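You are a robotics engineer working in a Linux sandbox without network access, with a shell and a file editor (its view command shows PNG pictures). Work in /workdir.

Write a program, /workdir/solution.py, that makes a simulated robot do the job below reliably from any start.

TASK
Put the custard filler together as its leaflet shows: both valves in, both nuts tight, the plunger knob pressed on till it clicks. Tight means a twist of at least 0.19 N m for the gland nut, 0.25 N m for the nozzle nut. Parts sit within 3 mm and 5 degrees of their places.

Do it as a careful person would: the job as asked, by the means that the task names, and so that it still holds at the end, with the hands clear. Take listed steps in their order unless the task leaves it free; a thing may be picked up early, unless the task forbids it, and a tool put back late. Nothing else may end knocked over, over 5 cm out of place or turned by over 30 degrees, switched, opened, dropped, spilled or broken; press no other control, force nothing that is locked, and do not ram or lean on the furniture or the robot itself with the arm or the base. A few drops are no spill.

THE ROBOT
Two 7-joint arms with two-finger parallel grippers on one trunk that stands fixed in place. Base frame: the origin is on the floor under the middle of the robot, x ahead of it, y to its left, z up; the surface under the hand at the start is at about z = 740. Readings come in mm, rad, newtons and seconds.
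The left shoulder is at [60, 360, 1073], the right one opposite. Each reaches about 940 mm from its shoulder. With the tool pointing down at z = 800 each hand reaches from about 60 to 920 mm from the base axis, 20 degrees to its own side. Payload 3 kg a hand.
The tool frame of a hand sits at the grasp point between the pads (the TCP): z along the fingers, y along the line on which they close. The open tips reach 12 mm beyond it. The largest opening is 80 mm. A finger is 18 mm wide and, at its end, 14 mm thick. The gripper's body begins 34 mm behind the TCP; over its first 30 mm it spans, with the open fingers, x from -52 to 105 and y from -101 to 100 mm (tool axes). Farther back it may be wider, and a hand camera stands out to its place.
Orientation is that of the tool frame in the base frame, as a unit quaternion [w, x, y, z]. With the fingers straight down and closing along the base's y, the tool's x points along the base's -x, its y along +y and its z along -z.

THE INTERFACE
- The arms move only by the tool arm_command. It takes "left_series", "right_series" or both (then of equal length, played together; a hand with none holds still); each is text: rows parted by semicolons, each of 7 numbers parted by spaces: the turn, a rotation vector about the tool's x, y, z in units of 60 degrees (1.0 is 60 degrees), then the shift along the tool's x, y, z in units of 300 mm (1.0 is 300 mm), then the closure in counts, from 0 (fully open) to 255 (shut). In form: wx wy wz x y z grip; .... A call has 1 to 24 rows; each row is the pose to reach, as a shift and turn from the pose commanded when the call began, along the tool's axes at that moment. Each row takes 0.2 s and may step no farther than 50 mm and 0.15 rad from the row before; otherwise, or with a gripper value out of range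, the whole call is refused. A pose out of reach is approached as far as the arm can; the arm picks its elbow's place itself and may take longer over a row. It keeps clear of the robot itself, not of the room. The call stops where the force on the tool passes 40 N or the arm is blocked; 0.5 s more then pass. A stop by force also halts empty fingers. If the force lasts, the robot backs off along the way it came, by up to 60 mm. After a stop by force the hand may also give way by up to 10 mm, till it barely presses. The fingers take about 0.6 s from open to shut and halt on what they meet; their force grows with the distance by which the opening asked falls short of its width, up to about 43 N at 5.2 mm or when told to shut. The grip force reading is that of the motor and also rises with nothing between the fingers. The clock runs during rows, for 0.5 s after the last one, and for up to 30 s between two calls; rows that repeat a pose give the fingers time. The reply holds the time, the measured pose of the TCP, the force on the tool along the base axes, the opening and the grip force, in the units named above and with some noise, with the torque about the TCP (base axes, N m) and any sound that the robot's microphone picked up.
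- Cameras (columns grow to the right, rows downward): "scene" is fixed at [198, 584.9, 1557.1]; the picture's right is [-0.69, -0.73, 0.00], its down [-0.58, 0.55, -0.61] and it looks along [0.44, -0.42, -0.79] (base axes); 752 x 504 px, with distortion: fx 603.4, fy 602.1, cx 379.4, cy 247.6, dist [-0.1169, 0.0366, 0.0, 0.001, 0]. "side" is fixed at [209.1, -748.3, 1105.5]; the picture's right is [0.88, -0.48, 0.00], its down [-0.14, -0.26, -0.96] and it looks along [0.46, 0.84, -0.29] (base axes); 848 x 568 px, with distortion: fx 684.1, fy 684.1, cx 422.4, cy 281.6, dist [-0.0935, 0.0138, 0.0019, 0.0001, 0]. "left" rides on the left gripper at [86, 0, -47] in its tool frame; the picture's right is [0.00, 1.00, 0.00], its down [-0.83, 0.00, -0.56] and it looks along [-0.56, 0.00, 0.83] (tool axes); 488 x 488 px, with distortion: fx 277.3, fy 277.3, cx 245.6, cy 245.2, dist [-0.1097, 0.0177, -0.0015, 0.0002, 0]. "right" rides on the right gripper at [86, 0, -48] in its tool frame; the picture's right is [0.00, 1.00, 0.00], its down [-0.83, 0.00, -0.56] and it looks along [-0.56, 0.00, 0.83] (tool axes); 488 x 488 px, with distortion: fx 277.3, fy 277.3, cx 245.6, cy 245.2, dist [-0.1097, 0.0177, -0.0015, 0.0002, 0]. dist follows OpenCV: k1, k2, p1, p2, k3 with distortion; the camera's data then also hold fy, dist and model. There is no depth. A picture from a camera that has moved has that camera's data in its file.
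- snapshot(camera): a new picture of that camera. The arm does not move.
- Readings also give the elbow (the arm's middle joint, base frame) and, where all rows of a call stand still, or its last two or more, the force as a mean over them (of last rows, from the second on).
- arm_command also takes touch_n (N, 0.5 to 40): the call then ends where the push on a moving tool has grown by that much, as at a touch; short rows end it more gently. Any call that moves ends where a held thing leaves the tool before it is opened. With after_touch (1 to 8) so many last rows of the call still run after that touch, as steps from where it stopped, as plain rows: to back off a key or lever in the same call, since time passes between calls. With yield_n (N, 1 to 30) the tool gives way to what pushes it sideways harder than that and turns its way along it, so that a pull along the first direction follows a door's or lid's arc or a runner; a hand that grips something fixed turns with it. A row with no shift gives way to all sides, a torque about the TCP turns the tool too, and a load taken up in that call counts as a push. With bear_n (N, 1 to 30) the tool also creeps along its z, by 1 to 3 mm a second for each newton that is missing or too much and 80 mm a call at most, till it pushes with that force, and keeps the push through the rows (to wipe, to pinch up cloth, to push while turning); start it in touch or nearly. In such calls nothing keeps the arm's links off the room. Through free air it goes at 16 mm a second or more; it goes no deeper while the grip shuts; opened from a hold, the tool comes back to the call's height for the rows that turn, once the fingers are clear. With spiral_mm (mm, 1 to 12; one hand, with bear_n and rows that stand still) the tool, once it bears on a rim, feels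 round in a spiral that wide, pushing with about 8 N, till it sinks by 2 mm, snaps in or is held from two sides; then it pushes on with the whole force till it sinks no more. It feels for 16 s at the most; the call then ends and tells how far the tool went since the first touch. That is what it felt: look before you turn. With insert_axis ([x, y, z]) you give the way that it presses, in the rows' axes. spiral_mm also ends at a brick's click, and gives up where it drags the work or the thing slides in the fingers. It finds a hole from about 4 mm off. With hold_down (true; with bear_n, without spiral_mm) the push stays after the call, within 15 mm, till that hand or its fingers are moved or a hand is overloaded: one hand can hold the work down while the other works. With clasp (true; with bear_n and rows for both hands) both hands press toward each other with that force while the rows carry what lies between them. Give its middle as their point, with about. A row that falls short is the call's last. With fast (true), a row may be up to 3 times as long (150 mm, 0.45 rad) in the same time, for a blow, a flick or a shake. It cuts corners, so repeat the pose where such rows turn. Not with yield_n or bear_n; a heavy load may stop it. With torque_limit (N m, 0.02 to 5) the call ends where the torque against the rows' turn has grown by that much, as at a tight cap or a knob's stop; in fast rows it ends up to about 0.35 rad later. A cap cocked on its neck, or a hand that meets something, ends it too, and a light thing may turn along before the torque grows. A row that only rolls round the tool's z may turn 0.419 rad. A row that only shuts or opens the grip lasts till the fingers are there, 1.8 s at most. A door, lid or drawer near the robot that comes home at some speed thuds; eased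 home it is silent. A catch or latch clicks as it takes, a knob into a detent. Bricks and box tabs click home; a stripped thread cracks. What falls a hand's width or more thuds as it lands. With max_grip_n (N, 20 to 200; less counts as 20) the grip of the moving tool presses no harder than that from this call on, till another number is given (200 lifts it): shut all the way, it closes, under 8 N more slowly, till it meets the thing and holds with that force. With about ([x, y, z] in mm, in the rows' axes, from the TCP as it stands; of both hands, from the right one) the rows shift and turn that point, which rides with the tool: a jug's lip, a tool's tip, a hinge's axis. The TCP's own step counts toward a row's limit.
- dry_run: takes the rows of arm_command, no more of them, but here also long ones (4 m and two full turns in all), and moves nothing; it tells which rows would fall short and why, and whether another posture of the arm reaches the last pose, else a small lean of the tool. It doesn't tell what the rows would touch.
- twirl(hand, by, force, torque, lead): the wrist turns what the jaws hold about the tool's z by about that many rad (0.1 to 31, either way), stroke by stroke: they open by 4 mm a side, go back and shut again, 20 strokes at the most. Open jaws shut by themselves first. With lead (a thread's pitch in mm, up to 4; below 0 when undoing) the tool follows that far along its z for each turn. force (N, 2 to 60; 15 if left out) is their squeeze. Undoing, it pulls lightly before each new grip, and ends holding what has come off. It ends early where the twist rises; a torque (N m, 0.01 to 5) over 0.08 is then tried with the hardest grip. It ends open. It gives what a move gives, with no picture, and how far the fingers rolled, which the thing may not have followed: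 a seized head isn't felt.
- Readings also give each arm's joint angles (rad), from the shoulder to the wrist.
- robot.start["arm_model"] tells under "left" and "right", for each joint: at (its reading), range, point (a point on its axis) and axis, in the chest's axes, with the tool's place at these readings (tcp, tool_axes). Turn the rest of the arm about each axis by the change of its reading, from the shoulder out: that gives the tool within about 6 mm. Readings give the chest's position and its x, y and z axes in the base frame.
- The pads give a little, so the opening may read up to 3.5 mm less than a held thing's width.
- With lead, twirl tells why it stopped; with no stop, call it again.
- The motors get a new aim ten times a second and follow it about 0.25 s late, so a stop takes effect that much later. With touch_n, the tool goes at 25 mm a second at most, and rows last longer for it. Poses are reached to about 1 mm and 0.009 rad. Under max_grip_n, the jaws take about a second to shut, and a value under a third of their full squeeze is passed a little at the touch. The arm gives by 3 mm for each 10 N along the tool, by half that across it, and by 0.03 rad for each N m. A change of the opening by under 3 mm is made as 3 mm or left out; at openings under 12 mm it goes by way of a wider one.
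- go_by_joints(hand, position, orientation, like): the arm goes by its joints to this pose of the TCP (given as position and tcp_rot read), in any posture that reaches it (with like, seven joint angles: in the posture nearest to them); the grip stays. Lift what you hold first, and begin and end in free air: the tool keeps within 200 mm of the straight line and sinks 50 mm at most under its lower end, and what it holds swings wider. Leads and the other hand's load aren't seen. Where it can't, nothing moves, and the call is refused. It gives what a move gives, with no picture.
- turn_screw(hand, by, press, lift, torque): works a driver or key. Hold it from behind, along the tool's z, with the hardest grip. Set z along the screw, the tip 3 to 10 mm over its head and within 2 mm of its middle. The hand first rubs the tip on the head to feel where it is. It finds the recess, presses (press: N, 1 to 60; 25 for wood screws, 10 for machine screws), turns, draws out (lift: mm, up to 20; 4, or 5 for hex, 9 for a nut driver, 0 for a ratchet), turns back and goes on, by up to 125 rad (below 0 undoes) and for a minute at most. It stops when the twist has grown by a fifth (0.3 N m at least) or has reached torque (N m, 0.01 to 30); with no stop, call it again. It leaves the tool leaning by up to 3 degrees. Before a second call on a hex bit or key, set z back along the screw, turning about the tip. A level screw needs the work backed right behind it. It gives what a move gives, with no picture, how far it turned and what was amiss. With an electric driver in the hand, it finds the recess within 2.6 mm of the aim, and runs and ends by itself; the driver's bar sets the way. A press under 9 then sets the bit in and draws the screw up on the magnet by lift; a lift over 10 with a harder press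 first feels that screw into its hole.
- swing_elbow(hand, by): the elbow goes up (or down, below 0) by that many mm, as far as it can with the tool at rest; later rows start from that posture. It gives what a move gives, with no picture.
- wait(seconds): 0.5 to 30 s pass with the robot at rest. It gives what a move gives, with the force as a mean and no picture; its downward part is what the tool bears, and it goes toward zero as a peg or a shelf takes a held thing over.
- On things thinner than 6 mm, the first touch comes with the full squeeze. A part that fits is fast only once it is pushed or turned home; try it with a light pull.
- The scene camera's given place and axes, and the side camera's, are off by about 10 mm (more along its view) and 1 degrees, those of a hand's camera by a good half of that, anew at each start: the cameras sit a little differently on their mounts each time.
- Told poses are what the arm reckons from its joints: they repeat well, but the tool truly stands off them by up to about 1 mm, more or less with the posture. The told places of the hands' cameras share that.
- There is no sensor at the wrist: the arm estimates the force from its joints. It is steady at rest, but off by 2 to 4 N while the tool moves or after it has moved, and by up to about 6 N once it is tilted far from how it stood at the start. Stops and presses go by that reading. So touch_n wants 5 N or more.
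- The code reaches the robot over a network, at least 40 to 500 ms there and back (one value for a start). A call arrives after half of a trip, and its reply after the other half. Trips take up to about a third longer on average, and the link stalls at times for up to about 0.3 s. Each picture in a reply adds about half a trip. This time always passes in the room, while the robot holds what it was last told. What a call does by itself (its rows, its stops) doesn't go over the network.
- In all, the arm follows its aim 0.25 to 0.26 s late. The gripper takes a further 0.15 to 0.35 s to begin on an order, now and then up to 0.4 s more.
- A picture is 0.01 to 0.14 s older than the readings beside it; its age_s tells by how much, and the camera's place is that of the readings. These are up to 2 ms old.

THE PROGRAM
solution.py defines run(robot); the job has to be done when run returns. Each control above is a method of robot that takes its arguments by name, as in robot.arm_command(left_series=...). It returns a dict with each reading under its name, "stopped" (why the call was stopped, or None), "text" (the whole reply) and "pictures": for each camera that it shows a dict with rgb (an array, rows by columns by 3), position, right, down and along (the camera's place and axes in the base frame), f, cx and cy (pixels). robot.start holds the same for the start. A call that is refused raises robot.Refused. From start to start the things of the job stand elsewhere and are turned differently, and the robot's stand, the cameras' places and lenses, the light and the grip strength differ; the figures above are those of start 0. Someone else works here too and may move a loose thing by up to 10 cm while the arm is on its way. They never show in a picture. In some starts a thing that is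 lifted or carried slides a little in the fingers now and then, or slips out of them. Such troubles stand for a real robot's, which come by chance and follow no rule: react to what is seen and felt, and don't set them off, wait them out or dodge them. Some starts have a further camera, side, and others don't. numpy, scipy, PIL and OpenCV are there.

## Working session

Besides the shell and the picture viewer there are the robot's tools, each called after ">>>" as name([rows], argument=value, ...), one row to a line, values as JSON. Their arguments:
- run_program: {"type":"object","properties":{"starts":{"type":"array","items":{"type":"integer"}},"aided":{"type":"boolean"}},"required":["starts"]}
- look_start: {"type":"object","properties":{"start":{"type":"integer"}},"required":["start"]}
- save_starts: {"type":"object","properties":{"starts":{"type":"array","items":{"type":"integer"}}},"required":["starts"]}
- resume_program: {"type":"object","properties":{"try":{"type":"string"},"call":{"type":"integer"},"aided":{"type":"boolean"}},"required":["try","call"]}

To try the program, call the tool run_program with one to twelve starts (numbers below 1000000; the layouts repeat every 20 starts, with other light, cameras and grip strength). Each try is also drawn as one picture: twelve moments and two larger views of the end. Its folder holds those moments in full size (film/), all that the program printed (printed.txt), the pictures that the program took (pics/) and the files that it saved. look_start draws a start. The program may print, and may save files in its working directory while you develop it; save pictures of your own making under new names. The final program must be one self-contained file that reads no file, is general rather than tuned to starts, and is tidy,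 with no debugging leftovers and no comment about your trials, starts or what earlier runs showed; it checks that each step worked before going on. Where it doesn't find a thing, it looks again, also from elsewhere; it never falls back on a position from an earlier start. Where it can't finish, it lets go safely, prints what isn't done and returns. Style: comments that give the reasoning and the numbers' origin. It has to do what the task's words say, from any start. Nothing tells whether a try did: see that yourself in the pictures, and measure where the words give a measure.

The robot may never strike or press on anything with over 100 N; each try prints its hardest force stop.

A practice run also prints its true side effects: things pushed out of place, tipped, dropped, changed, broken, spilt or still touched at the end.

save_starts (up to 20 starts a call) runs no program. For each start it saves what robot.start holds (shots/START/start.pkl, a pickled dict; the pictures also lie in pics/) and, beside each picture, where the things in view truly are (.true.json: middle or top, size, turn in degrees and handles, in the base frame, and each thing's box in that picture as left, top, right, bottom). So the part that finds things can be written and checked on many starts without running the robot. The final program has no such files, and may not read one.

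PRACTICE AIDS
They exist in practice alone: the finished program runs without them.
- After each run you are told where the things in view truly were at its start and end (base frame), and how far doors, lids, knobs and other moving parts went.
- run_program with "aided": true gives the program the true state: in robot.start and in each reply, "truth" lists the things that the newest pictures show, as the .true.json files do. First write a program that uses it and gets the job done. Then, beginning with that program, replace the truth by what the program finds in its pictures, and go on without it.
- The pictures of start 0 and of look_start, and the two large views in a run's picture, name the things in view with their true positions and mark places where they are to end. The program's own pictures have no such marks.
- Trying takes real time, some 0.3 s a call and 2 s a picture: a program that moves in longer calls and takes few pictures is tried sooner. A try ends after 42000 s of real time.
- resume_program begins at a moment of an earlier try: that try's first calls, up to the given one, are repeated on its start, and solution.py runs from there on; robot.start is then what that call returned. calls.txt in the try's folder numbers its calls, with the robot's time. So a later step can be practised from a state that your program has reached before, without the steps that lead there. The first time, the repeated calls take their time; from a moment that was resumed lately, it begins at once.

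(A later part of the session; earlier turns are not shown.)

```bash
cd /workdir && cat src/10_geometry.py src/20_shapes.py src/30_vision.py
```

```text
"""Puts the custard filler together in the order of its leaflet.

The hands' cameras look over the table, and models of the parts are fitted to the edges and colours
in their pictures. Each part is taken with a grasp that leaves the hand room both where it rests and
at its seat, lined up by fresh pictures, lowered by feel, and pressed or screwed home. Pictures from
round the seat confirm each step. A part that has been moved or has slipped is looked for again.
"""
import collections
import contextlib
import functools
import itertools
import math

import cv2
import numpy as np
from scipy.spatial import cKDTree
from scipy.spatial.transform import Rotation

# Lengths are in mm, forces in N and angles in rad. A pose is a 4 x 4 matrix.
DEG = math.pi / 180
UP = np.array([0.0, 0.0, 1.0])
TABLE = 740.0  # the height of its top, from the robot's description
FINGERS_DOWN = np.diag([-1.0, 1.0, -1.0])


def unit(v):
    v = np.asarray(v, float)
    return v / np.maximum(np.linalg.norm(v, axis=-1, keepdims=True), 1e-12)


def ramp(value, low, high):
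    return np.clip((value - low) / (high - low), 0, 1)


def turn(rotvec):
    return Rotation.from_rotvec(np.asarray(rotvec, float)).as_matrix()


def rotvec(matrix):
    return Rotation.from_matrix(matrix).as_rotvec()


def pose(place=(0, 0, 0), axes=np.eye(3)):
    out = np.eye(4)
    out[:3, :3], out[:3, 3] = axes, place
    return out


def inverse(frame):
    return pose(-frame[:3, 3] @ frame[:3, :3], frame[:3, :3].T)


def carry(frame, points):
    """Points given in a frame, as seen from outside it."""
    return np.asarray(points, float) @ frame[:3, :3].T + frame[:3, 3]


def within(frame, points):
    """Points given outside a frame, as seen from inside it."""
    return (np.asarray(points, float) - frame[:3, 3]) @ frame[:3, :3]


def shifted(frame, by):
    return pose(by) @ frame


def spun(frame, centre, angle):
    """The frame turned about the vertical through centre."""
    return pose(centre, turn(UP * angle)) @ pose(-np.asarray(centre)) @ frame


def tool_axes(heading, pitch=0.0, roll=0.0):
    """Heading is the way the hand's camera looks; pitch > 0 swings the fingers that way."""
    return Rotation.from_euler("ZYX", [heading, -pitch, roll]).as_matrix() @ FINGERS_DOWN


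def tool_angles(frame):
    return Rotation.from_matrix(frame[..., :3, :3] @ FINGERS_DOWN).as_euler("ZYX") * [1, -1, 1]


def wrap(angle):
    return (angle + math.pi) % (2 * math.pi) - math.pi


# ---------------------------------------------------------------- shapes

def box(x, y, z):
    return np.array([x, y, z], float).T


def box_blocks(bounds, points, eye):
    """Which points the box (lowest and highest corner) hides from the eye."""
    with np.errstate(divide="ignore", invalid="ignore"):
        along = (bounds[:, None] - points) / (eye - points)
    near, far = along.min(0).max(1), along.max(0).min(1)
    return (near < far) & (far > 0) & (near < 1)


class Piece:
    """A profile of (radius, height) points, swept round an upright axis or round a rectangle.

    The profile runs outward along the underside, up the outside and inward over the top. A point
    may name the paint that holds from there on.
    """

    def __init__(self, *profile, at=(0, 0), core=(0, 0)):
        self.profile = np.array([p[:2] for p in profile], float)
        self.at, self.core = np.r_[at, 0.0], np.r_[core, 0.0]
        self.round = not self.core.any()
        paints = list(itertools.accumulate((p[2:] for p in profile), lambda old, new: new or old))
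        steps = np.diff(self.profile, axis=0)
        self.lengths = np.linalg.norm(steps, axis=1)
        self.normals = unit(steps)[:, ::-1] * [1, -1]
        bends = wrap(np.diff(np.arctan2(steps[:, 1], steps[:, 0])))
        rings, skin, self.paints = [], [], []
        for k, bend in enumerate(bends):
            places, out = self.ring(*self.profile[k + 1])
            faces = [out * n[0] + UP * n[1] for n in self.normals[k:k + 2]]
            # A change of paint always shows as a line; a sharp corner does in most light.
            line = 1.0 if paints[k] != paints[k + 1] else 0.5 * (bend > 40 * DEG)
            rings.append(np.c_[places, np.cross(UP, out), faces[0], faces[1], np.tile([bend > 0, line], (len(out), 1))])
        for k, normal in enumerate(self.normals):
            for share in np.linspace(0, 1, 2 * math.ceil(self.lengths[k] / 5) + 1)[1::2]:
                places, out = self.ring(*(self.profile[k] + share * steps[k]), spacing=4)
                skin.append(np.c_[places, out * normal[0] + UP * normal[1]])
                self.paints += [paints[k][0]] * len(out)
        for x, y in itertools.product(*(np.arange(-half, half, 10) + 5 for half in core)):
            skin.append(np.r_[self.at + (x, y, self.profile[-1, 1]), UP])
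            self.paints.append(paints[-1][0])
        self.rings, self.skin = np.vstack(rings), np.vstack(skin)

    def ring(self, radius, height, spacing=2.0):
        """Points round the piece at one point of its profile, and the way outward at each."""
        count = 4 * max(3, math.ceil(radius * math.pi / 2 / spacing))
        angles = (np.arange(count) + 0.5) * 2 * math.pi / count
        out = np.c_[np.cos(angles), np.sin(angles), 0 * angles]
        cores = np.sign(out) * self.core
        for axis, side in itertools.product((0, 1), (-1, 1)):
            run = np.arange(-self.core[1 - axis], self.core[1 - axis], 2 * spacing)[1:, None]
            way = side * np.eye(3)[axis]
            cores = np.vstack([cores, way * self.core + run * np.eye(3)[1 - axis]])
            out = np.vstack([out, way + 0 * run])
        return self.at + cores + radius * out + UP * height, out

    def edges(self, eye):
        """Rows of (point, tangent, outward normal, weight) for the edges that face the eye."""
        points, tangents, before, after = np.split(self.rings[:, :12], 4, axis=1)
        convex, line = self.rings[:, 12:].T
        seen = [((eye - points) * face).sum(1) > 0 for face in (before, after)]
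        weights = np.where(seen[0] != seen[1], convex, line * seen[0])
        rows = [np.c_[points, tangents, unit(before + after), weights][weights > 0]]
        if self.round:
            x, y, z = eye - self.at
            for k, ((nr, nz), length) in enumerate(zip(self.normals, self.lengths)):
                (r0, z0), (r1, z1) = self.profile[k:k + 2]
                grazing = nr * r0 + nz * (z0 - z), nr * math.hypot(x, y)
                if length < 2 or abs(grazing[0]) >= grazing[1]:
                    continue
                share = np.linspace(0, 1, 2 * int(length / 2) + 1)[1::2, None]
                for side in (-1, 1):
                    angle = math.atan2(y, x) + side * math.acos(grazing[0] / grazing[1])
                    out = np.array([math.cos(angle), math.sin(angle), 0])
                    step = out * (r1 - r0) + UP * (z1 - z0)
                    start = np.r_[self.at + out * r0 + UP * z0, step / length, out * nr + UP * nz, 1]
                    rows.append(start + share * np.r_[step, np.zeros(7)])
        return np.vstack(rows)

    def blocks(self, points, eye):
        """Which points this piece hides from the eye."""
        points, eye = points - self.at, eye - self.at
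        radius, height = self.profile.T
        if not self.round:
            half = self.core[:2] + 0.7 * radius.max() - 0.5  # a box just inside the round corners
            bounds = np.array([[*-half, height.min()], [*half, height.max() - 0.5]])
            return box_blocks(bounds, points, eye)
        # Each stretch of the profile is a cone: solve where the line of sight cuts it.
        way = eye - points
        rise = np.where(np.abs(np.diff(height)) < 0.01, 0.01, np.diff(height))
        slope = np.diff(radius) / rise
        r, dr = radius[:-1] + slope * (points[:, 2:] - height[:-1]), slope * way[:, 2:]
        a = (way[:, :2] ** 2).sum(1, keepdims=True) - dr * dr + 1e-9
        b = (points[:, :2] * way[:, :2]).sum(1, keepdims=True) - r * dr
        square = b * b - a * ((points[:, :2] ** 2).sum(1, keepdims=True) - r * r)
        along = (-b + np.sqrt(np.abs(square)) * np.array([-1, 1])[:, None, None]) / a
        share = (points[:, 2:] + along * way[:, 2:] - height[:-1]) / rise
        return ((square > 0) & (along > 0) & (along < 1) & (share >= 0) & (share <= 1)).any((0, 2))


class Shape:
    """A rigid thing made of pieces, with its origin under its middle and z up."""

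    def __init__(self, name, *pieces):
        self.name, self.pieces = name, pieces
        self.skin = np.vstack([p.skin for p in pieces])
        self.paints = np.concatenate([p.paints for p in pieces])
        self.profile = pieces[0].profile
        self.hull = np.vstack([p.rings[:, :3] for p in pieces] + [self.skin[:, :3]])
        self.cloud = self.hull[np.unique(self.hull // 3, axis=0, return_index=True)[1]]  # thinned to 3 mm
        self.height = self.hull[:, 2].max()
        self.middle = UP * self.height / 2
        self.thickest = UP * self.profile[self.profile[:, 0] > 0.95 * self.profile[:, 0].max(), 1].mean()
        self.size = np.linalg.norm(self.hull - self.middle, axis=1).max()

    def blocks(self, points, eye):
        return np.any([p.blocks(points, eye) for p in self.pieces], axis=0)

    def edges(self, eye):
        rows = np.vstack([p.edges(eye) for p in self.pieces])
        return rows[~self.blocks(rows[:, :3] + 0.15 * rows[:, 6:9], eye)]


# The dimensions below are measured in close-up pictures of the things, to about 0.3 mm.

def port(x, top):
    return Piece((0, 48.3, "steel"), (18, 48.3), (18, top), (14.8, top), (14.0, top - 3.5, "bore"), (13.7, 48.5),
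                 (4.4, 48.5, "black"), (0, 48.5), at=(x, 0))


BASE = Shape(
    "base",
    Piece((0, 0, "green"), (16.5, 0), (21.4, 9.8), (21.4, 16.5), (20.2, 19.9), (17.4, 21), (0, 21), core=(100.5, 37)),
    Piece((0, 21, "red"), (0.3, 21), (0.3, 21.1), (0, 21.1), at=(0, -44), core=(29.2, 7.5)),
    Piece((0, 21, "steel"), (1, 21), (1, 48), (0, 48.3), core=(107.2, 25.2)),
    port(-82, 70), port(0, 113), port(82, 70))
VALVE = Shape("valve", Piece(
    (0, 0, "red"), (9.9, 0), (12.35, 2.5), (12.35, 6.8), (5.75, 8.6), (5.75, 32.8), (4.8, 33.8), (0, 33.8)))
NOZZLE = Shape("nozzle", Piece(
    (0, 0, "steel"), (11.5, 0), (12, 6.8), (17.5, 6.8), (17.5, 9.4), (11.7, 9.4), (11.7, 25), (9.9, 32), (4.3, 48),
    (2.9, 77.8), (1.8, 77.8, "black"), (0, 77.8)))
NOZZLE_NUT = Shape("nozzle nut", Piece(
    (12.3, 14, "blue"), (19, 14), (19, 0), (23.2, 0), (23.2, 16.7), (12.3, 16.7), (12.3, 14), (13, 14)))
PLUNGER = Shape("plunger", Piece(
    (0, 0, "white"), (11, 0), (12.9, 3), (12.9, 8.2, "black"), (12.9, 11.9, "white"), (12.9, 18.3),
    (5.85, 18.3, "steel"), (5.85, 99), (4.9, 99.9), (0, 99.9)))
GLAND_NUT = Shape("gland nut", Piece(
    (6.3, 14, "black"), (19, 14), (19, 0), (23.3, 0), (23.3, 17), (6.3, 17), (6.3, 14), (7, 14)))
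COLLAR = Shape("collar", Piece(
    (6.3, 7.5, "yellow"), (6.3, 1.3), (7.3, 0), (12.2, 0), (12.2, 14.9), (7.3, 14.9), (6.3, 13.6), (6.3, 7.5)))
KNOB = Shape("knob", Piece(
    (0, 0, "red"), (11.25, 0), (11.25, 13), (20.4, 16.5), (21.9, 21), (21.9, 25), (20.5, 29), (13.6, 32), (0, 33)))
HOPPER = Shape("hopper", Piece(
    (0, 0, "white"), (23.4, 0), (23.4, 18.9), (28.9, 32.8), (28.9, 132), (26.1, 132, "bore"), (26.1, 35), (0, 30)))
LID = Shape("lid", Piece(
    (0, 0, "green"), (23, 0), (23.5, 7.6), (29.45, 7.6), (29.45, 10.2), (27.5, 11), (9.65, 11), (9.65, 27.6),
    (8.5, 28.5), (0, 28.5)))
BOARD = Shape("board", Piece((0, 0, "wood"), (12, 0), (12, 10), (0, 10), core=(128, 128)))
BOARD_HALF = 140
TALL_RING = Shape("ring", Piece((14, 0, "wood"), (22, 0), (22, 20), (14, 20), (14, 0)))
LOW_RING = Shape("ring", Piece((14, 0, "wood"), (21, 0), (21, 5), (14, 5), (14, 0)))
LEAFLET = Shape("leaflet", Piece((0, 0, "white"), (1, 0), (1, 2), (0, 2), at=(0, 148.5), core=(209, 147.5)))
LEAFLET_LEAN = 62 * DEG


# ---------------------------------------------------------------- pictures

def hand_boxes(width, margin=0.0):
    """The gripper as boxes in its tool frame, from its description and from pictures of it."""
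    fingers = [box((-half, half), sorted(side * (width / 2 + np.array([0, thick]))), z) for side in (-1, 1)
               for half, thick, z in ((9, 14.5, (-9, 12.1)), (10.5, 20, (-20, -9)), (10.5, 26, (-35, -20)))]
    body = [box((-17.8, 17.8), (-101, 101), (-100, -34.4)),  # palm
            box((-52.3, -18), (-19, 19), (-100, -44)),  # connector
            box((73, 110), (-19, 19), (-85, -45)),  # camera
            box((18, 85), (-15, 15), (-105, -70)),  # its stalk
            box((-32, 32), (-104, 110), (-120, -80)),  # flange and cable
            box((-47, 47), (-100, 0), (-147, -103))]  # handle on the wrist
    return np.array(fingers + [bounds + [[-margin], [margin]] for bounds in body])


def corners(boxes, count=2):
    """The corners of some boxes, or a lattice of count points a side in each."""
    low, high = np.reshape(boxes, (-1, 2, 1, 3)).swapaxes(0, 1)
    return (low + (high - low) * np.indices([count] * 3).reshape(3, -1).T / (count - 1)).reshape(-1, 3)


def tints(image):
    """The logarithms of red/green, blue/green and brightness. Cast and exposure only shift them."""
    logs = np.log(image + 4)
    return np.dstack([logs[..., 0] - logs[..., 1], logs[..., 2] - logs[..., 1], logs.mean(2)])


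class Camera:
    """What is peculiar to a hand's camera."""

    def __init__(self):
        self.mount = np.eye(4)  # how it truly sits, as a correction to its told pose
        self.wood = None  # the tint that it gives to the table

    def learn_tint(self, views):
        """The table before the robot is mostly bare, so the median there is the wood's."""
        places = np.stack(np.meshgrid(np.arange(620, 900, 12), np.arange(-400, 400, 12), TABLE), -1)[:, :, 0]
        shown = [(view, view.project(places)) for view in views if view.camera is self]
        seen = [tints(sample(view.image, pixels))[sample(view.clear, pixels) > 0] for view, pixels in shown]
        self.wood = np.median(np.vstack(seen), axis=0)


class View:
    def __init__(self, camera, picture, tool, width):
        self.camera, self.tool, self.width = camera, tool, width
        axes = Rotation.from_matrix(np.column_stack([picture[k] for k in ("right", "down", "along")]))
        self.told = pose(picture["position"], axes.as_matrix())
        self.focal = np.array([picture["f"], picture.get("fy", picture["f"])])
        self.centre = np.array([picture["cx"], picture["cy"]])
        self.lens = picture.get("dist", [0] * 5)
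        self.rgb = np.asarray(picture["rgb"])
        self.image = cv2.GaussianBlur(self.rgb.astype(np.float32), (0, 0), 0.7)
        self.fingers = hand_boxes(width)[:7]  # with the palm
        self.planes = {}

    @property
    def pose(self):
        return self.told @ self.camera.mount

    @property
    def eye(self):
        return self.pose[:3, 3]

    def paints(self):
        """For each paint a picture of how well the pixels match it.

        Tints are measured from the wood in the same picture. Grey then lies at (-0.25, 0.33), green
        at (-0.63, 0.25), blue at (-0.6, 0.73), red at (0.65, 0.15) and yellow at (0, -0.6).
        """
        tint = tints(self.image) - self.camera.wood
        a, b = tint[::4, ::4, 0], tint[::4, ::4, 1]
        wood = tint[::4, ::4][(a - b > -0.16) & (np.abs(a - 0.04) < 0.2) & (np.abs(b + 0.05) < 0.22)]
        usual = np.zeros((200, 3), np.float32)  # counts only where no wood shows
        a, b, light = cv2.split(tint - np.median(np.vstack([wood, usual]), axis=0))
        green = ramp(a, -0.36, -0.5) * ramp(b, 0.52, 0.42)
        blue = ramp(a, -0.3, -0.42) * ramp(b, 0.46, 0.6)
        pale = (1.9 * b - 1.5 * a) * (1 - green) * (1 - blue)  # 0 on wood, 1 on grey
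        grey, wood = ramp(pale, 0.3, 0.65), ramp(np.hypot(a, b), 0.28, 0.14)
        paints = {"red": ramp(a, 0.2, 0.42) * ramp(b, -0.4, -0.2), "green": green, "blue": blue,
                  "yellow": ramp(b, -0.18, -0.36) * ramp(a, 0.3, 0.15), "steel": ramp(pale, 0.1, 0.55),
                  "white": grey * ramp(light, -0.5, 0.0), "black": grey * ramp(light, 0.1, -0.35), "bore": grey,
                  "wood": wood, "light wood": wood * ramp(light, -1, 1)}
        return {name: np.uint8(255 * picture + 0.5) for name, picture in paints.items()}

    def paint(self, name, pixels):
        return sample(self.paints[name], pixels) / np.float32(255)

    def grain(self):
        """Edge strength (0 to 1) with the edge's direction as a doubled angle, in two channels."""
        dx, dy = (cv2.Sobel(self.image, cv2.CV_32F, k, 1 - k, scale=1 / 8) for k in (1, 0))
        field = np.dstack([(dx * dx - dy * dy).sum(2), (2 * dx * dy).sum(2)])
        field /= (self.image.mean(2, keepdims=True) + 20) / 100
        return field / (np.linalg.norm(field, axis=2, keepdims=True) + 6 ** 2)

    def soft_grain(self):
        return cv2.GaussianBlur(self.grain, (0, 0), 1.0)

    def clear(self):
        """A picture that is 0 on the hand itself and at the border, and 1 elsewhere."""
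        mask = np.zeros(self.rgb.shape[:2], np.uint8)
        mask[3:-3, 3:-3] = 1
        for bounds in self.fingers:
            outline = self.project(carry(self.tool, corners(bounds, 5)))
            cv2.fillConvexPoly(mask, cv2.convexHull(outline.astype(np.int32)), 0)
        return cv2.erode(mask, np.ones((7, 7)))

    def project(self, points):
        local = within(self.pose, points)
        x, y = np.moveaxis(local[..., :2] / np.maximum(local[..., 2:], 1e-3), -1, 0).clip(-1.6, 1.6)
        k1, k2, p1, p2, k3 = self.lens
        r = x * x + y * y
        scale = 1 + r * (k1 + r * (k2 + r * k3))
        bent = x * scale + 2 * p1 * x * y + p2 * (r + 2 * x * x), y * scale + 2 * p2 * x * y + p1 * (r + 2 * y * y)
        return np.stack(bent, -1) * self.focal + self.centre

    def slopes(self, points):
        """How the pixel of each point moves for each mm along the base's axes."""
        return (self.project(points[:, None] + 0.1 * np.eye(3)) - self.project(points)[:, None]) * 10

    def shows(self, points, others=()):
        """Which points lie in the picture, clear of the fingers and of the other things."""
        pixels = self.project(points)
        free = ((pixels > 4) & (pixels < np.array(self.rgb.shape[1::-1]) - 5)).all(1)
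        local, eye = within(self.tool, points), within(self.tool, self.eye)
        for bounds in self.fingers:
            free &= ~box_blocks(bounds, local, eye)
        sight = unit(points - self.eye)
        for other in others:
            behind = free & (np.linalg.norm(np.cross(other.middle - self.eye, sight), axis=1) < other.shape.size)
            if behind.any():
                free[behind] = ~other.shape.blocks(within(other.pose, points[behind]), within(other.pose, self.eye))
        return free

    def share(self, thing, others=()):
        """How much of a thing's near side the picture shows."""
        skin = thing.shape.skin[::len(thing.shape.skin) // 250 + 1]
        spots, eye = skin[:, :3] + 0.3 * skin[:, 3:], within(thing.pose, self.eye)
        near = ((unit(eye - spots) * skin[:, 3:]).sum(1) > 0.3) & ~thing.shape.blocks(spots, eye)
        return self.shows(carry(thing.pose, spots[near]), others).sum() / max(1, near.sum())

    def edges(self, thing, others=()):
        """A thing's edges as seen here: points, pixels, outward normals in the picture, weights."""
        rows = thing.shape.edges(within(thing.pose, self.eye))
        rows = rows[self.shows(carry(thing.pose, rows[:, :3] + 0.15 * rows[:, 6:9]), others)]
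        points = carry(thing.pose, rows[:, :3])
        pixels = self.project(points)
        along, out = (self.project(carry(thing.pose, rows[:, :3] + 0.1 * rows[:, k:k + 3])) - pixels for k in (3, 6))
        normals = unit(along)[:, ::-1] * [1, -1]
        normals *= np.where((normals * out).sum(1) < 0, -1, 1)[:, None]
        length = np.linalg.norm(along, axis=1) * 10 * np.linalg.norm(points - self.eye, axis=1) / self.focal[0]
        return points, pixels, normals, rows[:, 9] * np.minimum(length, 1)

    def offsets(self, pixels, normals, reach):
        """How far along its normal the nearest strong edge lies from each pixel, and how sure that is."""
        steps = np.arange(-reach - 1, reach + 1.1, 0.5)
        line = pixels[:, None] + normals[:, None] * steps[:, None]
        aside = normals[:, None, ::-1] * [1, -1]
        colours = sum(sample(self.image, line + k * aside, cv2.INTER_CUBIC) for k in (-1, 0, 1)) / 3
        slope = np.linalg.norm(colours[:, 2:] - colours[:, :-2], axis=2)
        slope /= np.sqrt(colours[:, 1:-1].mean(2) + 20) / 10  # edges in shadow count alike
        low, mid, high = slope[:, :-2], slope[:, 1:-1], slope[:, 2:]
        merit = ((mid >= low) & (mid > high)) * np.sqrt(mid) * np.exp(-0.5 * (steps[2:-2] / (0.8 * reach)) ** 2)
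        best = np.arange(len(pixels)), merit.argmax(1)
        low, mid, high = low[best], mid[best], high[best]
        offsets = steps[2:-2][best[1]] + 0.25 * (low - high) / np.minimum(low - 2 * mid + high, -1e-6)
        sure = (merit[best] > 0) * np.clip((mid - 2.5) / 8, 0, 1)
        return np.where(sure > 0, offsets, 0), sure


def sample(image, pixels, method=cv2.INTER_LINEAR):
    return cv2.remap(image, pixels.astype(np.float32), None, method, borderMode=cv2.BORDER_REPLICATE)


class Thing:
    def __init__(self, shape, frame, match=0.0):
        self.shape, self.pose, self.match = shape, frame, match
        self.lost = False
        self.confirmed = False  # it was thought lost, but turned up where it had been

    @property
    def middle(self):
        return carry(self.pose, self.shape.middle)

    @property
    def axis(self):
        return self.pose[:3, 2]

    @property
    def tilt(self):
        return math.acos(np.clip(self.axis[2], -1, 1))


FREE = (20, 20, 20, 1, 1, 1)
STANDING = (20, 20, 0.5, 0.002, 0.002, 1)


def refine(thing, views, others=(), slack=FREE, reaches=(3, 2, 2), axes=np.eye(3), pivot=None, cameras=()):
    """Move a thing until its edges lie on those in the pictures (robust Gauss-Newton).

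    slack tells how far it is likely to be off, along and about the given axes through the pivot.
    The mounts of the given cameras are fitted along with it.
    """
    start = thing.pose
    pivot = thing.shape.middle if pivot is None else pivot
    # The mounts are off by about 6 mm and 0.6 degrees, says the robot's description.
    stiffness = 1 / np.r_[slack, np.tile([5, 5, 10, 0.01, 0.01, 0.01], len(cameras))] ** 2
    for reach in reaches:
        centre = carry(thing.pose, pivot)
        slopes, misses, weights = [np.zeros((0, len(stiffness)))], [[]], [[]]
        for view in views:
            points, pixels, normals, weight = view.edges(thing, others)
            if len(points) < 5:
                continue
            miss, sure = view.offsets(pixels, normals, reach)
            pull = (view.slopes(points) * normals[:, None]).sum(2)
            slope = np.zeros((len(points), len(stiffness)))
            slope[:, :6] = np.c_[pull @ axes, np.cross(points - centre, pull) @ axes]
            if view.camera in cameras:
                k, own = 6 + 6 * cameras.index(view.camera), view.pose[:3, :3]
                slope[:, k:k + 6] = -np.c_[pull @ own, np.cross(points - view.eye, pull) @ own]
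            slopes.append(slope), misses.append(miss), weights.append(weight * sure)
        slope, miss, weight = np.vstack(slopes), np.concatenate(misses), np.concatenate(weights)
        gone = np.r_[(centre - carry(start, pivot)) @ axes, rotvec(thing.pose[:3, :3] @ start[:3, :3].T) @ axes]
        for camera in cameras:
            gone = np.r_[gone, camera.mount[:3, 3], rotvec(camera.mount[:3, :3])]
        step = np.zeros(len(stiffness))
        for scale in (0.6, 0.4, 0.3, 0.25):
            trust = weight / (1 + ((miss - slope @ step) / (scale * reach)) ** 2)
            step = np.linalg.solve((slope.T * trust) @ slope + np.diag(stiffness),
                                   slope.T @ (trust * miss) - stiffness * gone)
        thing.pose = pose(centre + axes @ step[:3], turn(axes @ step[3:6])) @ pose(-centre) @ thing.pose
        for camera, change in zip(cameras, step[6:].reshape(-1, 6)):
            camera.mount = camera.mount @ pose(change[:3], turn(change[3:]))
```

```bash
cd /workdir && sed -n 253,325p src/60_job.py
```

```text
            raise Trouble(f"the {thing.shape.name} is not where it was")

    def follow_load(self, arm, view):
        """Fit the pose of the part in the fingers, which may have slid or turned between the pads."""
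        part, others, axes = arm.load, self.scene.things(arm.load), arm.pose[:3, :3]
        pivot = UP * within(arm.held, PAD_MIDDLE)[2]
        sight = unit(part.middle - view.eye)
        across = [axes[:, 1], np.cross(axes[:, 1], sight)]
        shifts = np.array(list(itertools.product(np.arange(-2, 2.1, 0.5), repeat=2))) @ across
        match = likeness(part, [view], others, shifts) - 0.01 * np.linalg.norm(shifts, axis=1)
        steady = Thing(part.shape, shifted(part.pose, shifts[match.argmax()]))
        refine(steady, [view], others, (0.2, 0.1, 0.1, 0.002, 0.004, 0.002), (3, 2, 2), axes, pivot)
        guesses = []
        shifts = np.array(list(itertools.product(range(-6, 7, 2), [0], range(-6, 15, 2)))) @ axes.T
        for tilt in np.arange(-20, 21, 5) * DEG:
            guess = Thing(part.shape, arm.pose @ pose(PAD_MIDDLE, turn((0, tilt, 0))) @ pose(-PAD_MIDDLE) @ arm.held)
            match = likeness(guess, [view], others, shifts)
            guesses.append((match.max(), shifted(guess.pose, shifts[match.argmax()])))
        slid = [Thing(part.shape, frame) for _, frame in sorted(guesses, key=lambda guess: -guess[0])[:2]]
        for guess in slid:
            refine(guess, [view], others, (3, 0.1, 3, 0.002, 0.1, 0.002), (5, 3, 2, 2), axes, pivot)
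        for guess in (steady, *slid):
            guess.match = likeness(guess, [view], others)[0]
        # One picture tells depth poorly, so a slide is believed only if it fits clearly better.
        margin = 0.03 if arm.misses else 0.05
        best = max(steady, *slid, key=lambda guess: guess.match + margin * (guess is steady))
        self.note('hyp', *[round(g.match, 2) for g in (steady, *slid)]) if max(g.match for g in slid) > steady.match + 0.02 else 0  # dev
        part.pose, part.match, arm.held = best.pose, best.match, inverse(arm.pose) @ best.pose

    def inspect(self, steps):
        """Those of some steps (each with its part) whose part is not seen at home, each with what is seen."""
        middle = np.mean([carry(self.seat(step, step.home), step.shape.middle) for step in steps], axis=0)
        amiss, nearest = steps, 200 if len(steps) == 1 else 270
        for distance in (nearest, nearest + 30):
            views = self.look_round(middle, distance)
            self.follow(self.scene.base, *views)
            seen = {step: self.seated(steps[step], step, views) for step in amiss}
            amiss = {step: thing for step, thing in seen.items() if not (thing and self.at_home(thing, step))}
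            # A second look rules out glare, but a valve that seems askew is as well pressed again.
            if all(thing and thing.shape is VALVE for thing in amiss.values()):
                break
        return amiss

    # ---- handling

    def pick(self, part, plan):
        arm, planned = plan.arm, part.pose
        self.travel(arm, shifted(plan.frame, UP * 85), descend=False)
        arm.set_opening(plan.opening)
        for lift in (35, 6):
            self.follow(part, arm.look())
            if apart(part.pose, planned, part.shape.middle)[0] > 4:
                raise Trouble(f"the {part.shape.name} has shifted")
            goal = part.pose @ inverse(planned) @ plan.frame
            if arm.creep(shifted(goal, UP * lift), 5.0):
                part.lost = True
                raise Trouble("the hand touched something on its way down")
        arm.settle(shifted(goal, UP * 6))
        if arm.creep(goal, 1.5):
            arm.rise(1.5)
        arm.set_opening(0)
        part.confirmed = False
        if not -5 < arm.width - plan.grasp.width < 2:
            part.lost = True
            arm.set_opening(plan.opening)
            raise Trouble(f"the fingers did not get hold of the {part.shape.name}")
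        # The pads centre the part between them and set its axis in their plane.
        held = inverse(arm.pose) @ goal @ inverse(plan.grasp.pose)
        arm.held = shifted(inverse(plan.grasp.pose), (held[:3, 3] - inverse(plan.grasp.pose)[:3, 3]) * (1, 0, 1))
        arm.load, arm.load_width, arm.misses = part, arm.width, 0

    def aim(self, arm, target, drops=(0,)):
        """The best pose for the load at a target, given how it sits in the fingers, and the drop."""
```

```bash
cd /workdir && cat src/40_arm.py
```

```text
# ---------------------------------------------------------------- arms

OPEN = 80.0
ROWS = 23  # in one call; they then turn by less than half a turn
FORCE_STOP = 40.0
STIFFNESS = 3.3  # N for each mm that the arm gives along the tool, at the most
GRIP_FORCE = 32  # the pads then slip on a nut at about 0.5 N m, which also keeps its thread from harm


class Trouble(Exception):
    """Something went otherwise than planned, so the step has to be taken up afresh."""


class Kinematics:
    def __init__(self, model, chest, sign):
        self.sign, self.zero = sign, np.array(model["at"])
        self.points, self.hinges = carry(chest, model["point"]), unit(model["axis"]) @ chest[:3, :3].T
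        self.tool = chest @ pose(model["tcp"], np.array(model["tool_axes"]).T)
        self.low, self.high = np.array(model["range"]).T + [[0.12], [-0.12]]
        self.low[3] = 0.8  # the arm is fully stretched with its elbow at 0.47; this spares 10 mm

    def azimuth(self, places):
        reach = places - self.points[0]
        return np.arctan2(reach[..., 1], reach[..., 0])

    def forward(self, joints):
        """The tool's place and axes, and each joint's place and hinge, for rows of joint angles."""
        axes, place = np.tile(np.eye(3), (len(joints), 1, 1)), np.zeros((len(joints), 3))
        points, hinges = [], []
        for point, hinge, angle in zip(self.points, self.hinges, (joints - self.zero).T):
            points.append(place + axes @ point)
            hinges.append(axes @ hinge)
            axes = axes @ turn(angle[:, None] * hinge)
            place = points[-1] - axes @ point
        return place + axes @ self.tool[:3, 3], axes @ self.tool[:3, :3], np.stack(points, 1), np.stack(hinges, 1)

    def solve(self, frames):
        """Joint angles for some tool poses, with the elbow up (damped least squares).

        Also gives their strain: 0 far from the joints' ends, about 1 at one, infinite out of reach.
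        """
        azimuth = self.azimuth(frames[:, :3, 3])
        roll = self.sign * (tool_angles(frames)[:, 0] - azimuth)
        middle = (self.low[6] + self.high[6]) / 2
        joints = np.tile([0, 0.4, 0, 1.8, 0, 1.0, 0], (len(frames), 1))
        joints[:, 0], joints[:, 6] = -self.sign * azimuth, middle + wrap(roll - middle)
        for _ in range(16):
            place, axes, points, hinges = self.forward(joints)
            error = np.c_[(frames[:, :3, 3] - place) / 300, rotvec(frames[:, :3, :3] @ axes.swapaxes(1, 2))]
            slopes = np.dstack([np.cross(hinges, place[:, None] - points) / 300, hinges])
            willing = slopes.copy()
            willing[np.isin(joints[:, 6], (self.low[6], self.high[6])), 6] *= 0.05  # at its end, others take over
            step = willing @ np.linalg.solve(slopes.swapaxes(1, 2) @ willing + 0.002 * np.eye(6), error[..., None])
            joints = np.clip(joints + step[..., 0].clip(-0.4, 0.4), self.low, self.high)
        room = np.minimum(joints - self.low, self.high - joints)
        strain = (ramp(room, 0.5, 0) ** 2 + 4 * (room == 0)).sum(1)
        strain += ramp(np.abs(joints[:, 4]), 1.0, 2.0)  # a far-turned forearm is near the wrist's flip
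        return joints, np.where(np.linalg.norm(error, axis=1) < 0.004, strain, np.inf)

    def balls(self, joints):
        """Centres and radii of balls round the wrist and the forearm."""
        place, axes, points, _ = self.forward(joints)
        flange = [place - back * axes[:, :, 2] for back in (135, 180, 225)]
        forearm = [points[:, 5] + share * (points[:, 3] - points[:, 5]) for share in (0, 0.25, 0.5)]
        return np.stack(flange + forearm, 1), np.array([50, 55, 60, 85, 75, 70])


class Arm:
    def __init__(self, rig, side):
        start = rig.robot.start
        self.rig, self.side, self.sign = rig, side, 1 if side == "left" else -1
        chest = pose(start["chest position"], np.array(start["chest axes"]).T)
        self.kinematics = Kinematics(start["arm_model"][side], chest, self.sign)
        self.camera = Camera()
        self.aim = self.pose  # as last commanded; a push bends the arm away from it
        self.opening, self.parked = OPEN, False
        self.jammed = False  # rows fell short of a pose that the arm should reach
        self.errand, self.setbacks = self.aim, []  # the pose last travelled to, and those where trouble came
        self.load = self.held = None  # the thing in the fingers, and its pose in the tool frame
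        self.load_width, self.misses = 0.0, 0  # misses: how often the load has landed beside its seat

    def read(self, name):
        return np.array(self.rig.reply[f"{self.side}_{name}"], float)

    @property
    def pose(self):
        return pose(self.read("position"), Rotation.from_quat(np.roll(self.read("tcp_rot"), -1)).as_matrix())

    @property
    def width(self):
        return float(self.read("width"))

    @property
    def push(self):
        """How hard the hand bears down on what is under it."""
        return self.read("contact_force")[2]

    def look(self):
        picture = self.rig.robot.snapshot(camera=self.side)["pictures"][self.side]
        return View(self.camera, picture, self.pose, self.width)

    def series(self, frames):
        steps = inverse(self.aim) @ np.array(frames)
        rows = np.c_[rotvec(steps[:, :3, :3]) / (60 * DEG), steps[:, :3, 3] / 300]
        grip = round(255 * (1 - self.opening / OPEN))
        return {self.side + "_series": "; ".join(" ".join(f"{v:.5f}" for v in row) + f" {grip}" for row in rows)}

    def order(self, control, goal, **arguments):
        """Make a move that should end at a goal. Returns why it stopped early, if it did."""
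        stop = self.rig.command(control, **arguments)["stopped"]
        self.aim = self.pose if stop else goal
        if self.load:
            self.load.pose = self.pose @ self.held
            if self.width < self.load_width - 3 or "left the tool" in (stop or ""):
                name, self.load.lost, self.load = self.load.shape.name, True, None
                raise Trouble(f"the {name} slipped out of the fingers")
        return stop

    def play(self, frames, **options):
        """Lead the tool through some poses. Returns why it stopped early, if it did."""
        for first in range(0, len(frames), ROWS):
            rows = frames[first:first + ROWS]
            stop = self.order("arm_command", rows[-1], **self.series(rows), max_grip_n=GRIP_FORCE, **options)
            if stop:
                return stop
        return None

    def postures(self):
        """The joint angles that the plans assume at this pose, and those that the arm has picked."""
        return np.array([self.kinematics.solve(self.pose[None])[0][0], self.read("joint angles")])

    @property
    def twist(self):
        """How far the upper arm has rolled. That adds up, since it often passes through upright."""
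        return np.ptp(self.postures()[:, 2])

    def untwist(self, goal):
        quaternion = np.roll(Rotation.from_matrix(goal[:3, :3]).as_quat(), 1)
        self.jammed = False
        with contextlib.suppress(self.rig.robot.Refused):  # then nothing has moved
            self.order("go_by_joints", goal, hand=self.side, position=goal[:3, 3].tolist(),
                       orientation=quaternion.tolist(), like=self.kinematics.solve(goal[None])[0][0].tolist())

    def lift_elbow(self):
        """A sunken elbow would bring the forearm nearer to the things than planned."""
        planned, picked = self.kinematics.forward(self.postures())[2][:, 3, 2]
        if planned - picked > 30:
            with contextlib.suppress(self.rig.robot.Refused):
                self.order("swing_elbow", self.aim, hand=self.side, by=round(planned - picked))

    def line(self, start, goal, step, swing=None):
        """Poses along a straight line. The heading turns by swing, or else the shorter way."""
        angles, way = tool_angles(start), goal[:3, 3] - start[:3, 3]
        change = wrap(tool_angles(goal) - angles)
        if swing is not None:
            change[0] = swing + wrap(change[0] - swing)
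        count = max(1, math.ceil(np.linalg.norm(way) / step), math.ceil(np.abs(change).sum() / 0.13))
        shares = np.arange(1, count + 1) / count
        return np.array([pose(start[:3, 3] + k * way, tool_axes(*(angles + k * change))) for k in shares])

    def swing(self, goal):
        """About how far the heading has to turn to a goal, so that the last joint stays in range."""
        roll = self.kinematics.solve(goal[None])[0][0, 6] - self.read("joint angles")[6]
        return self.sign * roll + self.kinematics.azimuth(goal[:3, 3]) - self.kinematics.azimuth(self.read("position"))

    def reaches(self, frames):
        return np.isfinite(self.kinematics.solve(np.array(frames))[1])

    def drawn_in(self, frame, reach):
        """A pose moved toward the shoulder till it is that near, and up to 40 mm more if out of reach."""
        out = (frame[:3, 3] - self.kinematics.points[0]) * (1, 1, 0)
        frames = [shifted(frame, unit(out) * (min(0, reach - np.linalg.norm(out)) - k)) for k in range(0, 50, 10)]
        return frames[self.reaches(frames).argmax()]

    def course(self, start, goal):
        """A level path between two poses. Far out, the tool can only turn after coming nearer."""
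        path = self.line(start, goal, 40, self.swing(goal))
        for reach in (650, 560, 470):
            if self.reaches(path).all():
                break
            first, last = self.drawn_in(start, reach), self.drawn_in(goal, reach)
            legs = (start, first, 40), (first, last, 40, self.swing(last)), (last, goal, 40)
            path = np.vstack([self.line(*leg) for leg in legs])
        return path

    def sweep(self, path):
        """Follow a path through free air, as far as a dry run finds it in reach."""
        for first in range(0, len(path), ROWS - 1):
            rows = path[first:first + ROWS - 1]
            if "fall short" in self.rig.robot.dry_run(**self.series(rows))["text"]:
                self.jammed = True
                raise Trouble(f"the {self.side} arm does not reach")
            stop = self.play([*rows, rows[-1]])
            if stop:
                raise Trouble(stop)

    def creep(self, goal, step=4.0):
        """Go slowly in a straight line, up to a touch. Returns whether something was touched.

        Readings jump by some newtons in motion, so a touch counts once it comes again on the spot.
        """
        last = np.full(3, np.inf)
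        while self.play(self.line(self.aim, goal, step), touch_n=10):
            if np.linalg.norm(self.pose[:3, 3] - last) < 2:
                return True
            last = self.pose[:3, 3]
        self.lift_elbow()
        return False

    def bear(self, floor, force, until=lambda: False, drag=None):
        """Go straight down to a height, or until the hand pushes with some force; then ease off.

        From the first touch on it goes in short, still steps. Under load the arm also gives sideways;
        with a drag, it is steered to end just that far beside the touch. Returns the height that it got to.
        """
        limit = min(self.push + force, FORCE_STOP - 2)
        self.play(self.line(self.aim, shifted(self.aim, UP * (floor - self.pose[2, 3])), 1.3), touch_n=8)
        touch = self.pose[:3, 3]
        for _ in range(40):
            step = -UP * np.clip(min((limit - self.push) / STIFFNESS, self.pose[2, 3] - floor), 0, 3)
            aside = np.zeros(3) if drag is None else (touch + drag - self.pose[:3, 3]) * (1, 1, 0)
            if unit(aside) @ self.read("contact_force") > -10:  # more might shift the base
                step += aside.clip(-0.8, 0.8)
            rows = [shifted(self.aim, step * share) for share in (0.5, 1, 1, 1)]
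            if np.linalg.norm(step) < 0.5 or until() or self.play(rows):
                break
        end = self.pose
        self.play(self.line(self.aim, pose(end[:3, 3], self.aim[:3, :3]), 3))
        return end[2, 3]

    def settle(self, goal):
        """A move ends up to 1 mm off its aim; a second, short one takes most of that out."""
        for _ in range(2):
            self.aim, miss = self.pose, inverse(self.pose) @ goal
            if np.linalg.norm(miss[:3, 3]) + 50 * np.linalg.norm(rotvec(miss[:3, :3])) > 0.5:
                self.play([*self.line(self.aim, goal, 4), goal])

    def rise(self, by, step=8.0):
        self.play(self.line(self.aim, shifted(self.aim, UP * by), step))

    def set_opening(self, opening):
        """Move the fingers, and let go of what they hold. A change by under 3 mm would be left out."""
        self.load = None
        if abs(opening - self.opening) >= 3:
            self.opening = min(opening, OPEN)
            self.play([self.aim] * 3)

    def boxes(self):
        """The hand as it is, with a box round its load."""
        boxes = hand_boxes(self.width, BODY_MARGIN)
        if self.load:
            points = carry(self.held, self.load.shape.hull)
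            boxes = np.vstack([boxes, [[points.min(0), points.max(0)]]])
        return boxes


class Rig:
    """The robot, with its latest readings and all that it has heard."""

    def __init__(self, robot):
        self.robot, self.reply, self.sounds = robot, robot.start, []
        self.arms = [Arm(self, side) for side in ("left", "right")]

    def command(self, control, **arguments):
        self.reply = getattr(self.robot, control)(**arguments)
        self.sounds += [line for line in self.reply["text"].splitlines() if line.startswith("heard")]
        return self.reply
```

```bash
cd /workdir && grep -n -i "plunger\|hyp\|load" runs/045_start772/log.txt | head -60; cat dev/debug.py | head -120
```

```text
3: 132.8 stock cpu 61 base 0.82 lid 0.86 knob 0.83 nozzle nut 0.85 collar 0.88 valve 0.80 valve 0.78 hopper 0.74 gland nut 0.75 plunger 0.60 nozzle 0.60
10: 189.2   load #21 moved [ 0.   0.1 -0. ] turn 0.1 match 0.67 err [-0.5 -0.4  0.5] tilt 0.2/1
12: 193.3   load #22 moved [-0.1  0.  -0.1] turn 0.1 match 0.67 err [-0.2  0.1 -0.2] tilt 0.2/1
37: 408.1   load #33 moved [-0.2 -0.5 -0.1] turn -0.1 match 0.65 err [ 0.1 -0.6 -0.5] tilt 0.1/0
39: 412.2   load #34 moved [-0.2  0.5 -0.1] turn -0.1 match 0.64 err [-0.2  0.1 -0.2] tilt 0.2/0
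56: 512.5   load #41 moved [-0.6 -0.4 -1.1] turn 0.2 match 0.58 err [ 0.2 -0.2  0.2] tilt 0.2/0
58: 515.7   load #42 moved [0.9 0.4 0.8] turn 0.1 match 0.50 err [-0.1  0.5  0.5] tilt 0.2/0
71: 587.1   load #48 moved [0.4 0.1 0.5] turn 0.1 match 0.67 err [0.1 1.2 0.4] tilt 0.3/0
73: 590.2   load #49 moved [-0.2  0.  -0.3] turn 0.0 match 0.67 err [0.4 0.9 0.6] tilt 0.3/0
112: 975.9 PICK plunger call 556 left lean -74 cost 8.1 at [628.7 489.5 750. ] tilt 95 tool [-82.8  21.   -0. ] grip [10.9  0.  87.8]
113: 995.3   follow #56 plunger moved [-1.2 -0.1  0. ] share 1.00 match 0.61 err [0.5 0.4 1. ] tilt 95.0/97
114:1009.3   follow #57 plunger moved [ 0.  -0.   0.1] share 1.00 match 0.52 err [0.5 0.3 1.1] tilt 95.0/97
118:1032.1    hyp 0.27 0.38 0.31
119:1032.1   load #58 moved [-0.1  0.   7.1] turn 10.6 match 0.38 err [ -3.6  27.6 -17.2] tilt 10.6/49
120:1032.1 >>> Trying again: the plunger is not held as planned.
123:1034.5    hyp 0.36 0.44 0.37
124:1034.5   load #59 moved [13.3 -0.  -2.4] turn 10.0 match 0.44 err [-4.1 25.8  1.1] tilt 10.3/38
125:1034.5 >>> Trying again: the plunger is not held as planned.
128:1049.2    hyp 0.34 0.38 0.31
129:1049.2   load #60 moved [ 0.3 -0.   0.4] turn 0.0 match 0.34 err [-24.7  -2.6   6.8] tilt 0.1/27
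131:1053.2    hyp 0.36 0.58 0.4
132:1053.2   load #61 moved [13.1  0.1 23.2] turn 21.7 match 0.58 err [ 2.  -0.2  2.6] tilt 21.5/27
133:1053.2 >>> Trying again: the plunger is not held as planned.
137:1060.2    hyp 0.46 0.53 0.47
138:1060.2   load #62 moved [-4.5  0.3  0.8] turn 4.7 match 0.53 err [-0.3 -0.2 -1. ] tilt 4.7/5
139:1060.2 >>> Trying again: the plunger is not held as planned.
142:1063.3   load #63 moved [ 0. -0.  0.] turn -0.0 match 0.59 err [-0.5 -0.2 -0.2] tilt 0.3/1
144:1066.7   load #64 moved [0.1 0.2 0. ] turn 0.1 match 0.61 err [-0.5 -0.6 -0.2] tilt 0.4/1
150:1126.0    seated plunger [-0.1 -0.1  0.2] tilt 0.1 match 0.49 axis [ 0.   0.1 57.3] err [-0.1 -0.2 -0.1] tilt 0.1/0 [67, 66, 65]
157:1160.0   load #70 moved [-0.1  0.6 -0.1] turn -0.1 match 0.67 err [ 0.4 -0.5 -0. ] tilt 0.1/0
159:1162.5   load #71 moved [-0.1  0.  -0.1] turn -0.0 match 0.66 err [-0.2  0.3  0.6] tilt 0.1/0
192:1478.8   load #80 moved [-0.4  0.  -0.5] turn 0.1 match 0.61 err [0.6 0.4 0. ] tilt 0.2/0
194:1481.3   load #81 moved [0.3 0.  0.4] turn 0.1 match 0.63 err [0.1 0.5 0.4] tilt 0.2/0
207:1556.0   load #87 moved [-0.4 -0.5 -0.8] turn -0.1 match 0.61 err [1.3 0.6 0.1] tilt 0.1/0
209:1558.6   load #88 moved [ 0.1  0.5 -0. ] turn 0.0 match 0.62 err [ 1.3  0.4 -0.5] tilt 0.1/0
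227:1681.1   load #95 moved [-0.6  0.7 -0.7] turn 0.2 match 0.66 err [-0.3  0.4 -0.3] tilt 0.6/1
229:1688.6   load #96 moved [ 0.3 -0.1  0.3] turn -0.1 match 0.63 err [-0.2  0.7  0.1] tilt 0.3/0
242:1767.3   load #102 moved [-0.5  0.5 -0.7] turn -0.2 match 0.63 err [-0.7 -0.  -0.4] tilt 0.2/0
244:1770.4   load #103 moved [ 0.1 -0.1  0. ] turn -0.2 match 0.62 err [-0.5  0.4  0.2] tilt 0.2/0


# ================= development only
import pickle, time, traceback
np.set_printoptions(suppress=True, precision=1, linewidth=200)
LOG = open('log.txt', 'w', buffering=1)
RECORD = []; JOINTS = []
TRUE_NAMES = {'poppet valve': VALVE, 'pump plunger': PLUNGER, 'dose collar': COLLAR, 'filling nozzle': NOZZLE, 'custard hopper': HOPPER, 'hopper lid': LID,
              'gland nut': GLAND_NUT, 'plunger knob': KNOB, 'nozzle nut': NOZZLE_NUT, 'filler pump base': BASE}
KEY = {id(v): k for k, v in list(globals().items()) if isinstance(v, Shape)}
STATE = dict(job=None, truth=[], shot=0)
def log(*a):
    j = STATE['job']; print('%6.1f' % float(j.rig.reply['clock']), *a, file=LOG)
def tilt_of(f): return math.degrees(math.acos(np.clip(f[2, 2], -1, 1)))
def err(thing):
    c = [t for t in STATE['truth'] if TRUE_NAMES.get(t['name']) is thing.shape and 'centre' in t]
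    if not c: return ''
    t = min(c, key=lambda t: np.linalg.norm(thing.middle - t['centre']))
    return 'err %s tilt %.1f/%s' % (thing.middle - t['centre'], tilt_of(thing.pose), t.get('tilt'))
class Spy:
    def __init__(s, robot): s._r = robot; s.start = robot.start; s.Refused = robot.Refused; s.n = 0
    def __getattr__(s, name):
        f = getattr(s._r, name)
        def call(**k):
            r = f(**k); s.n += 1
            if 'truth' in r and name == 'snapshot': STATE['truth'] = r['truth']
            if name == 'dry_run' and 'fall short' in r['text']: log('   DRY', r['text'][:200].replace('\n', ' '))
            if name in ('go_by_joints', 'swing_elbow'): log('   POSTURE', name, k['hand'], k.get('by', ''), r['stopped'] or '', 'from', np.array(STATE['job'].rig.reply[k['hand'] + '_joint angles']), 'to', np.array(r[k['hand'] + '_joint angles']), 'moved', np.array(r[k['hand'] + '_position']) - STATE['job'].rig.reply[k['hand'] + '_position'])
            if name == 'arm_command':
                side = 'left' if 'left_series' in k else 'right'
                JOINTS.append((s.n, side, r[side + '_joint angles'], r[side + '_position'], r[side + '_tcp_rot'], r[side + '_elbow']))
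                if 'trace' in STATE: STATE['trace'].append((r[side + '_position'][2], r[side + '_contact_force'][2], np.hypot(*r[side + '_contact_force'][:2])))
                heard = [l for l in r['text'].splitlines() if l.startswith('heard')]
                if (r['stopped'] and 'torque' not in r['stopped'] and not ('trace' in STATE and 'changed by' in r['stopped'])) or heard:
                    log('   call', s.n, side, (r['stopped'] or '').split(';')[0].replace('the force on the tool changed by as much as was asked','touch').replace('stopped in ','').replace(' (%s hand)' % side,''), heard or '', np.array(r[side + '_position']), 'F', np.array(r[side + '_contact_force']), 'w', r[side + '_width'])
            return r
        return call
def patch(cls, name):
    def deco(f):
        old = getattr(cls, name); setattr(cls, name, lambda *a, **k: f(old, *a, **k))
    return deco
@patch(Arm, 'look')
def _(old, arm):
    v = old(arm); j = STATE['job']; sc = j.scene; STATE['shot'] += 1; v.shot = STATE['shot']
    enc = lambda t: (KEY[id(t.shape)], t.pose.copy(), t.lost)
    RECORD.append(dict(side=arm.side, told=v.told, focal=v.focal, centre=v.centre, lens=v.lens, tool=v.tool, width=v.width, mount=arm.camera.mount.copy(), wood=arm.camera.wood, truth=STATE['truth'],
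                       png=cv2.imencode('.png', v.rgb)[1], things=[enc(t) for t in (sc.base, *sc.furniture, *sc.parts)] if sc else [], call=j.rig.robot.n,
                       load=sc.parts.index(arm.load) + 6 if arm.load else None))
    return v
@patch(Job, 'take_stock')
def _(old, j):
    old(j); log('stock cpu %.0f' % time.process_time(), ' '.join('%s %.2f' % (t.shape.name, t.match) for t in [j.scene.base] + j.scene.parts))
    d = j.scene; enc = lambda t: (KEY[id(t.shape)], t.pose)
    pickle.dump(dict(base=enc(d.base), furniture=[enc(t) for t in d.furniture], parts=[enc(t) for t in d.parts], top=d.top, covered=d.covered, cloth=d.cloth, area=d.area, mounts=[a.camera.mount for a in j.arms], woods=[a.camera.wood for a in j.arms]), open('scene.pkl', 'wb'))
@patch(Job, 'follow')
def _(old, j, thing, *views):
    b = thing.pose; view = views[0]
    try: return old(j, thing, *views)
    finally: log('  follow #%d' % view.shot, thing.shape.name, 'moved', thing.middle - carry(b, thing.shape.middle), 'share %.2f match %.2f' % (view.share(thing, j.scene.things(thing)), likeness(thing, [view], j.scene.things(thing))[0]), err(thing))
@patch(Job, 'follow_load')
def _(old, j, arm, view):
    b = arm.held; r = old(j, arm, view); m = arm.load.shape.middle
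    log('  load #%d' % view.shot, 'moved', carry(arm.held, m) - carry(b, m), 'turn %.1f' % (rotvec(arm.held[:3, :3] @ b[:3, :3].T)[1] / DEG), 'match %.2f' % arm.load.match, err(arm.load)); return r
@patch(Job, 'pick')
def _(old, j, part, plan):
    log('PICK', part.shape.name, 'call', j.rig.robot.n, plan.arm.side, 'lean %.0f cost %.1f' % (plan.grasp.lean / DEG, plan.cost), 'at', part.middle, 'tilt %.0f' % tilt_of(part.pose), 'tool', tool_angles(plan.frame) / DEG, 'grip', plan.grasp.pose[:3, 3])
    old(j, part, plan); log('  gripped width', plan.arm.width, 'force', plan.arm.read('finger_force'))
@patch(Job, 'let_go')
def _(old, j, arm, *a):
    log('  let go: foot', within(j.scene.base.pose, arm.load.pose[:3, 3]), 'F', arm.read('contact_force')); return old(j, arm, *a)
@patch(Arm, 'bear')
def _(old, arm, floor, *a):
    STATE['trace'] = []; r = old(arm, floor, *a); log('  bear', ' '.join('%.1f:%.0f/%.0f' % (z - floor, f, l) for z, f, l in (lambda t: t if len(t) < 9 else t[:4] + t[-5:])(STATE.pop('trace')))); return r
for name in ('insert', 'set_down', 'press', 'screw', 'find_again', 'hand_over', 'check', 'inspect'):
    if hasattr(Job, name):
        @patch(Job, name)
        def _(old, j, *a, name=name):
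            t = next((x for x in a if isinstance(x, Thing)), None)
            log(name.upper(), t.shape.name if t else '', 'call', j.rig.robot.n); r = old(j, *a)
            if name == 'find_again': log('  found', t.middle, 'tilt %.0f' % tilt_of(t.pose), err(t))
            return r
Job.note = lambda j, *a: log('  ', *a)
_init = Job.__init__
def init(j, robot): _init(j, robot); STATE['job'] = j
Job.__init__ = init
_print = print
def print(*a, **k):
    if 'file' not in k: log('>>>', str(a[0])[:200])
    if 'file' in k or not str(a[0]).startswith('Trying'): _print(*a, **k)
_run = run
@patch(Job, 'assemble')
def _(old, j):
    try: old(j)
    except Exception: log(traceback.format_exc()); raise
def run(robot):
    try: _run(Spy(robot))
    except Exception: log(traceback.format_exc()); raise
    finally: log('end cpu %.0f' % time.process_time()); pickle.dump(RECORD, open('views.pkl', 'wb')); pickle.dump(JOINTS, open('joints.pkl', 'wb'))
```

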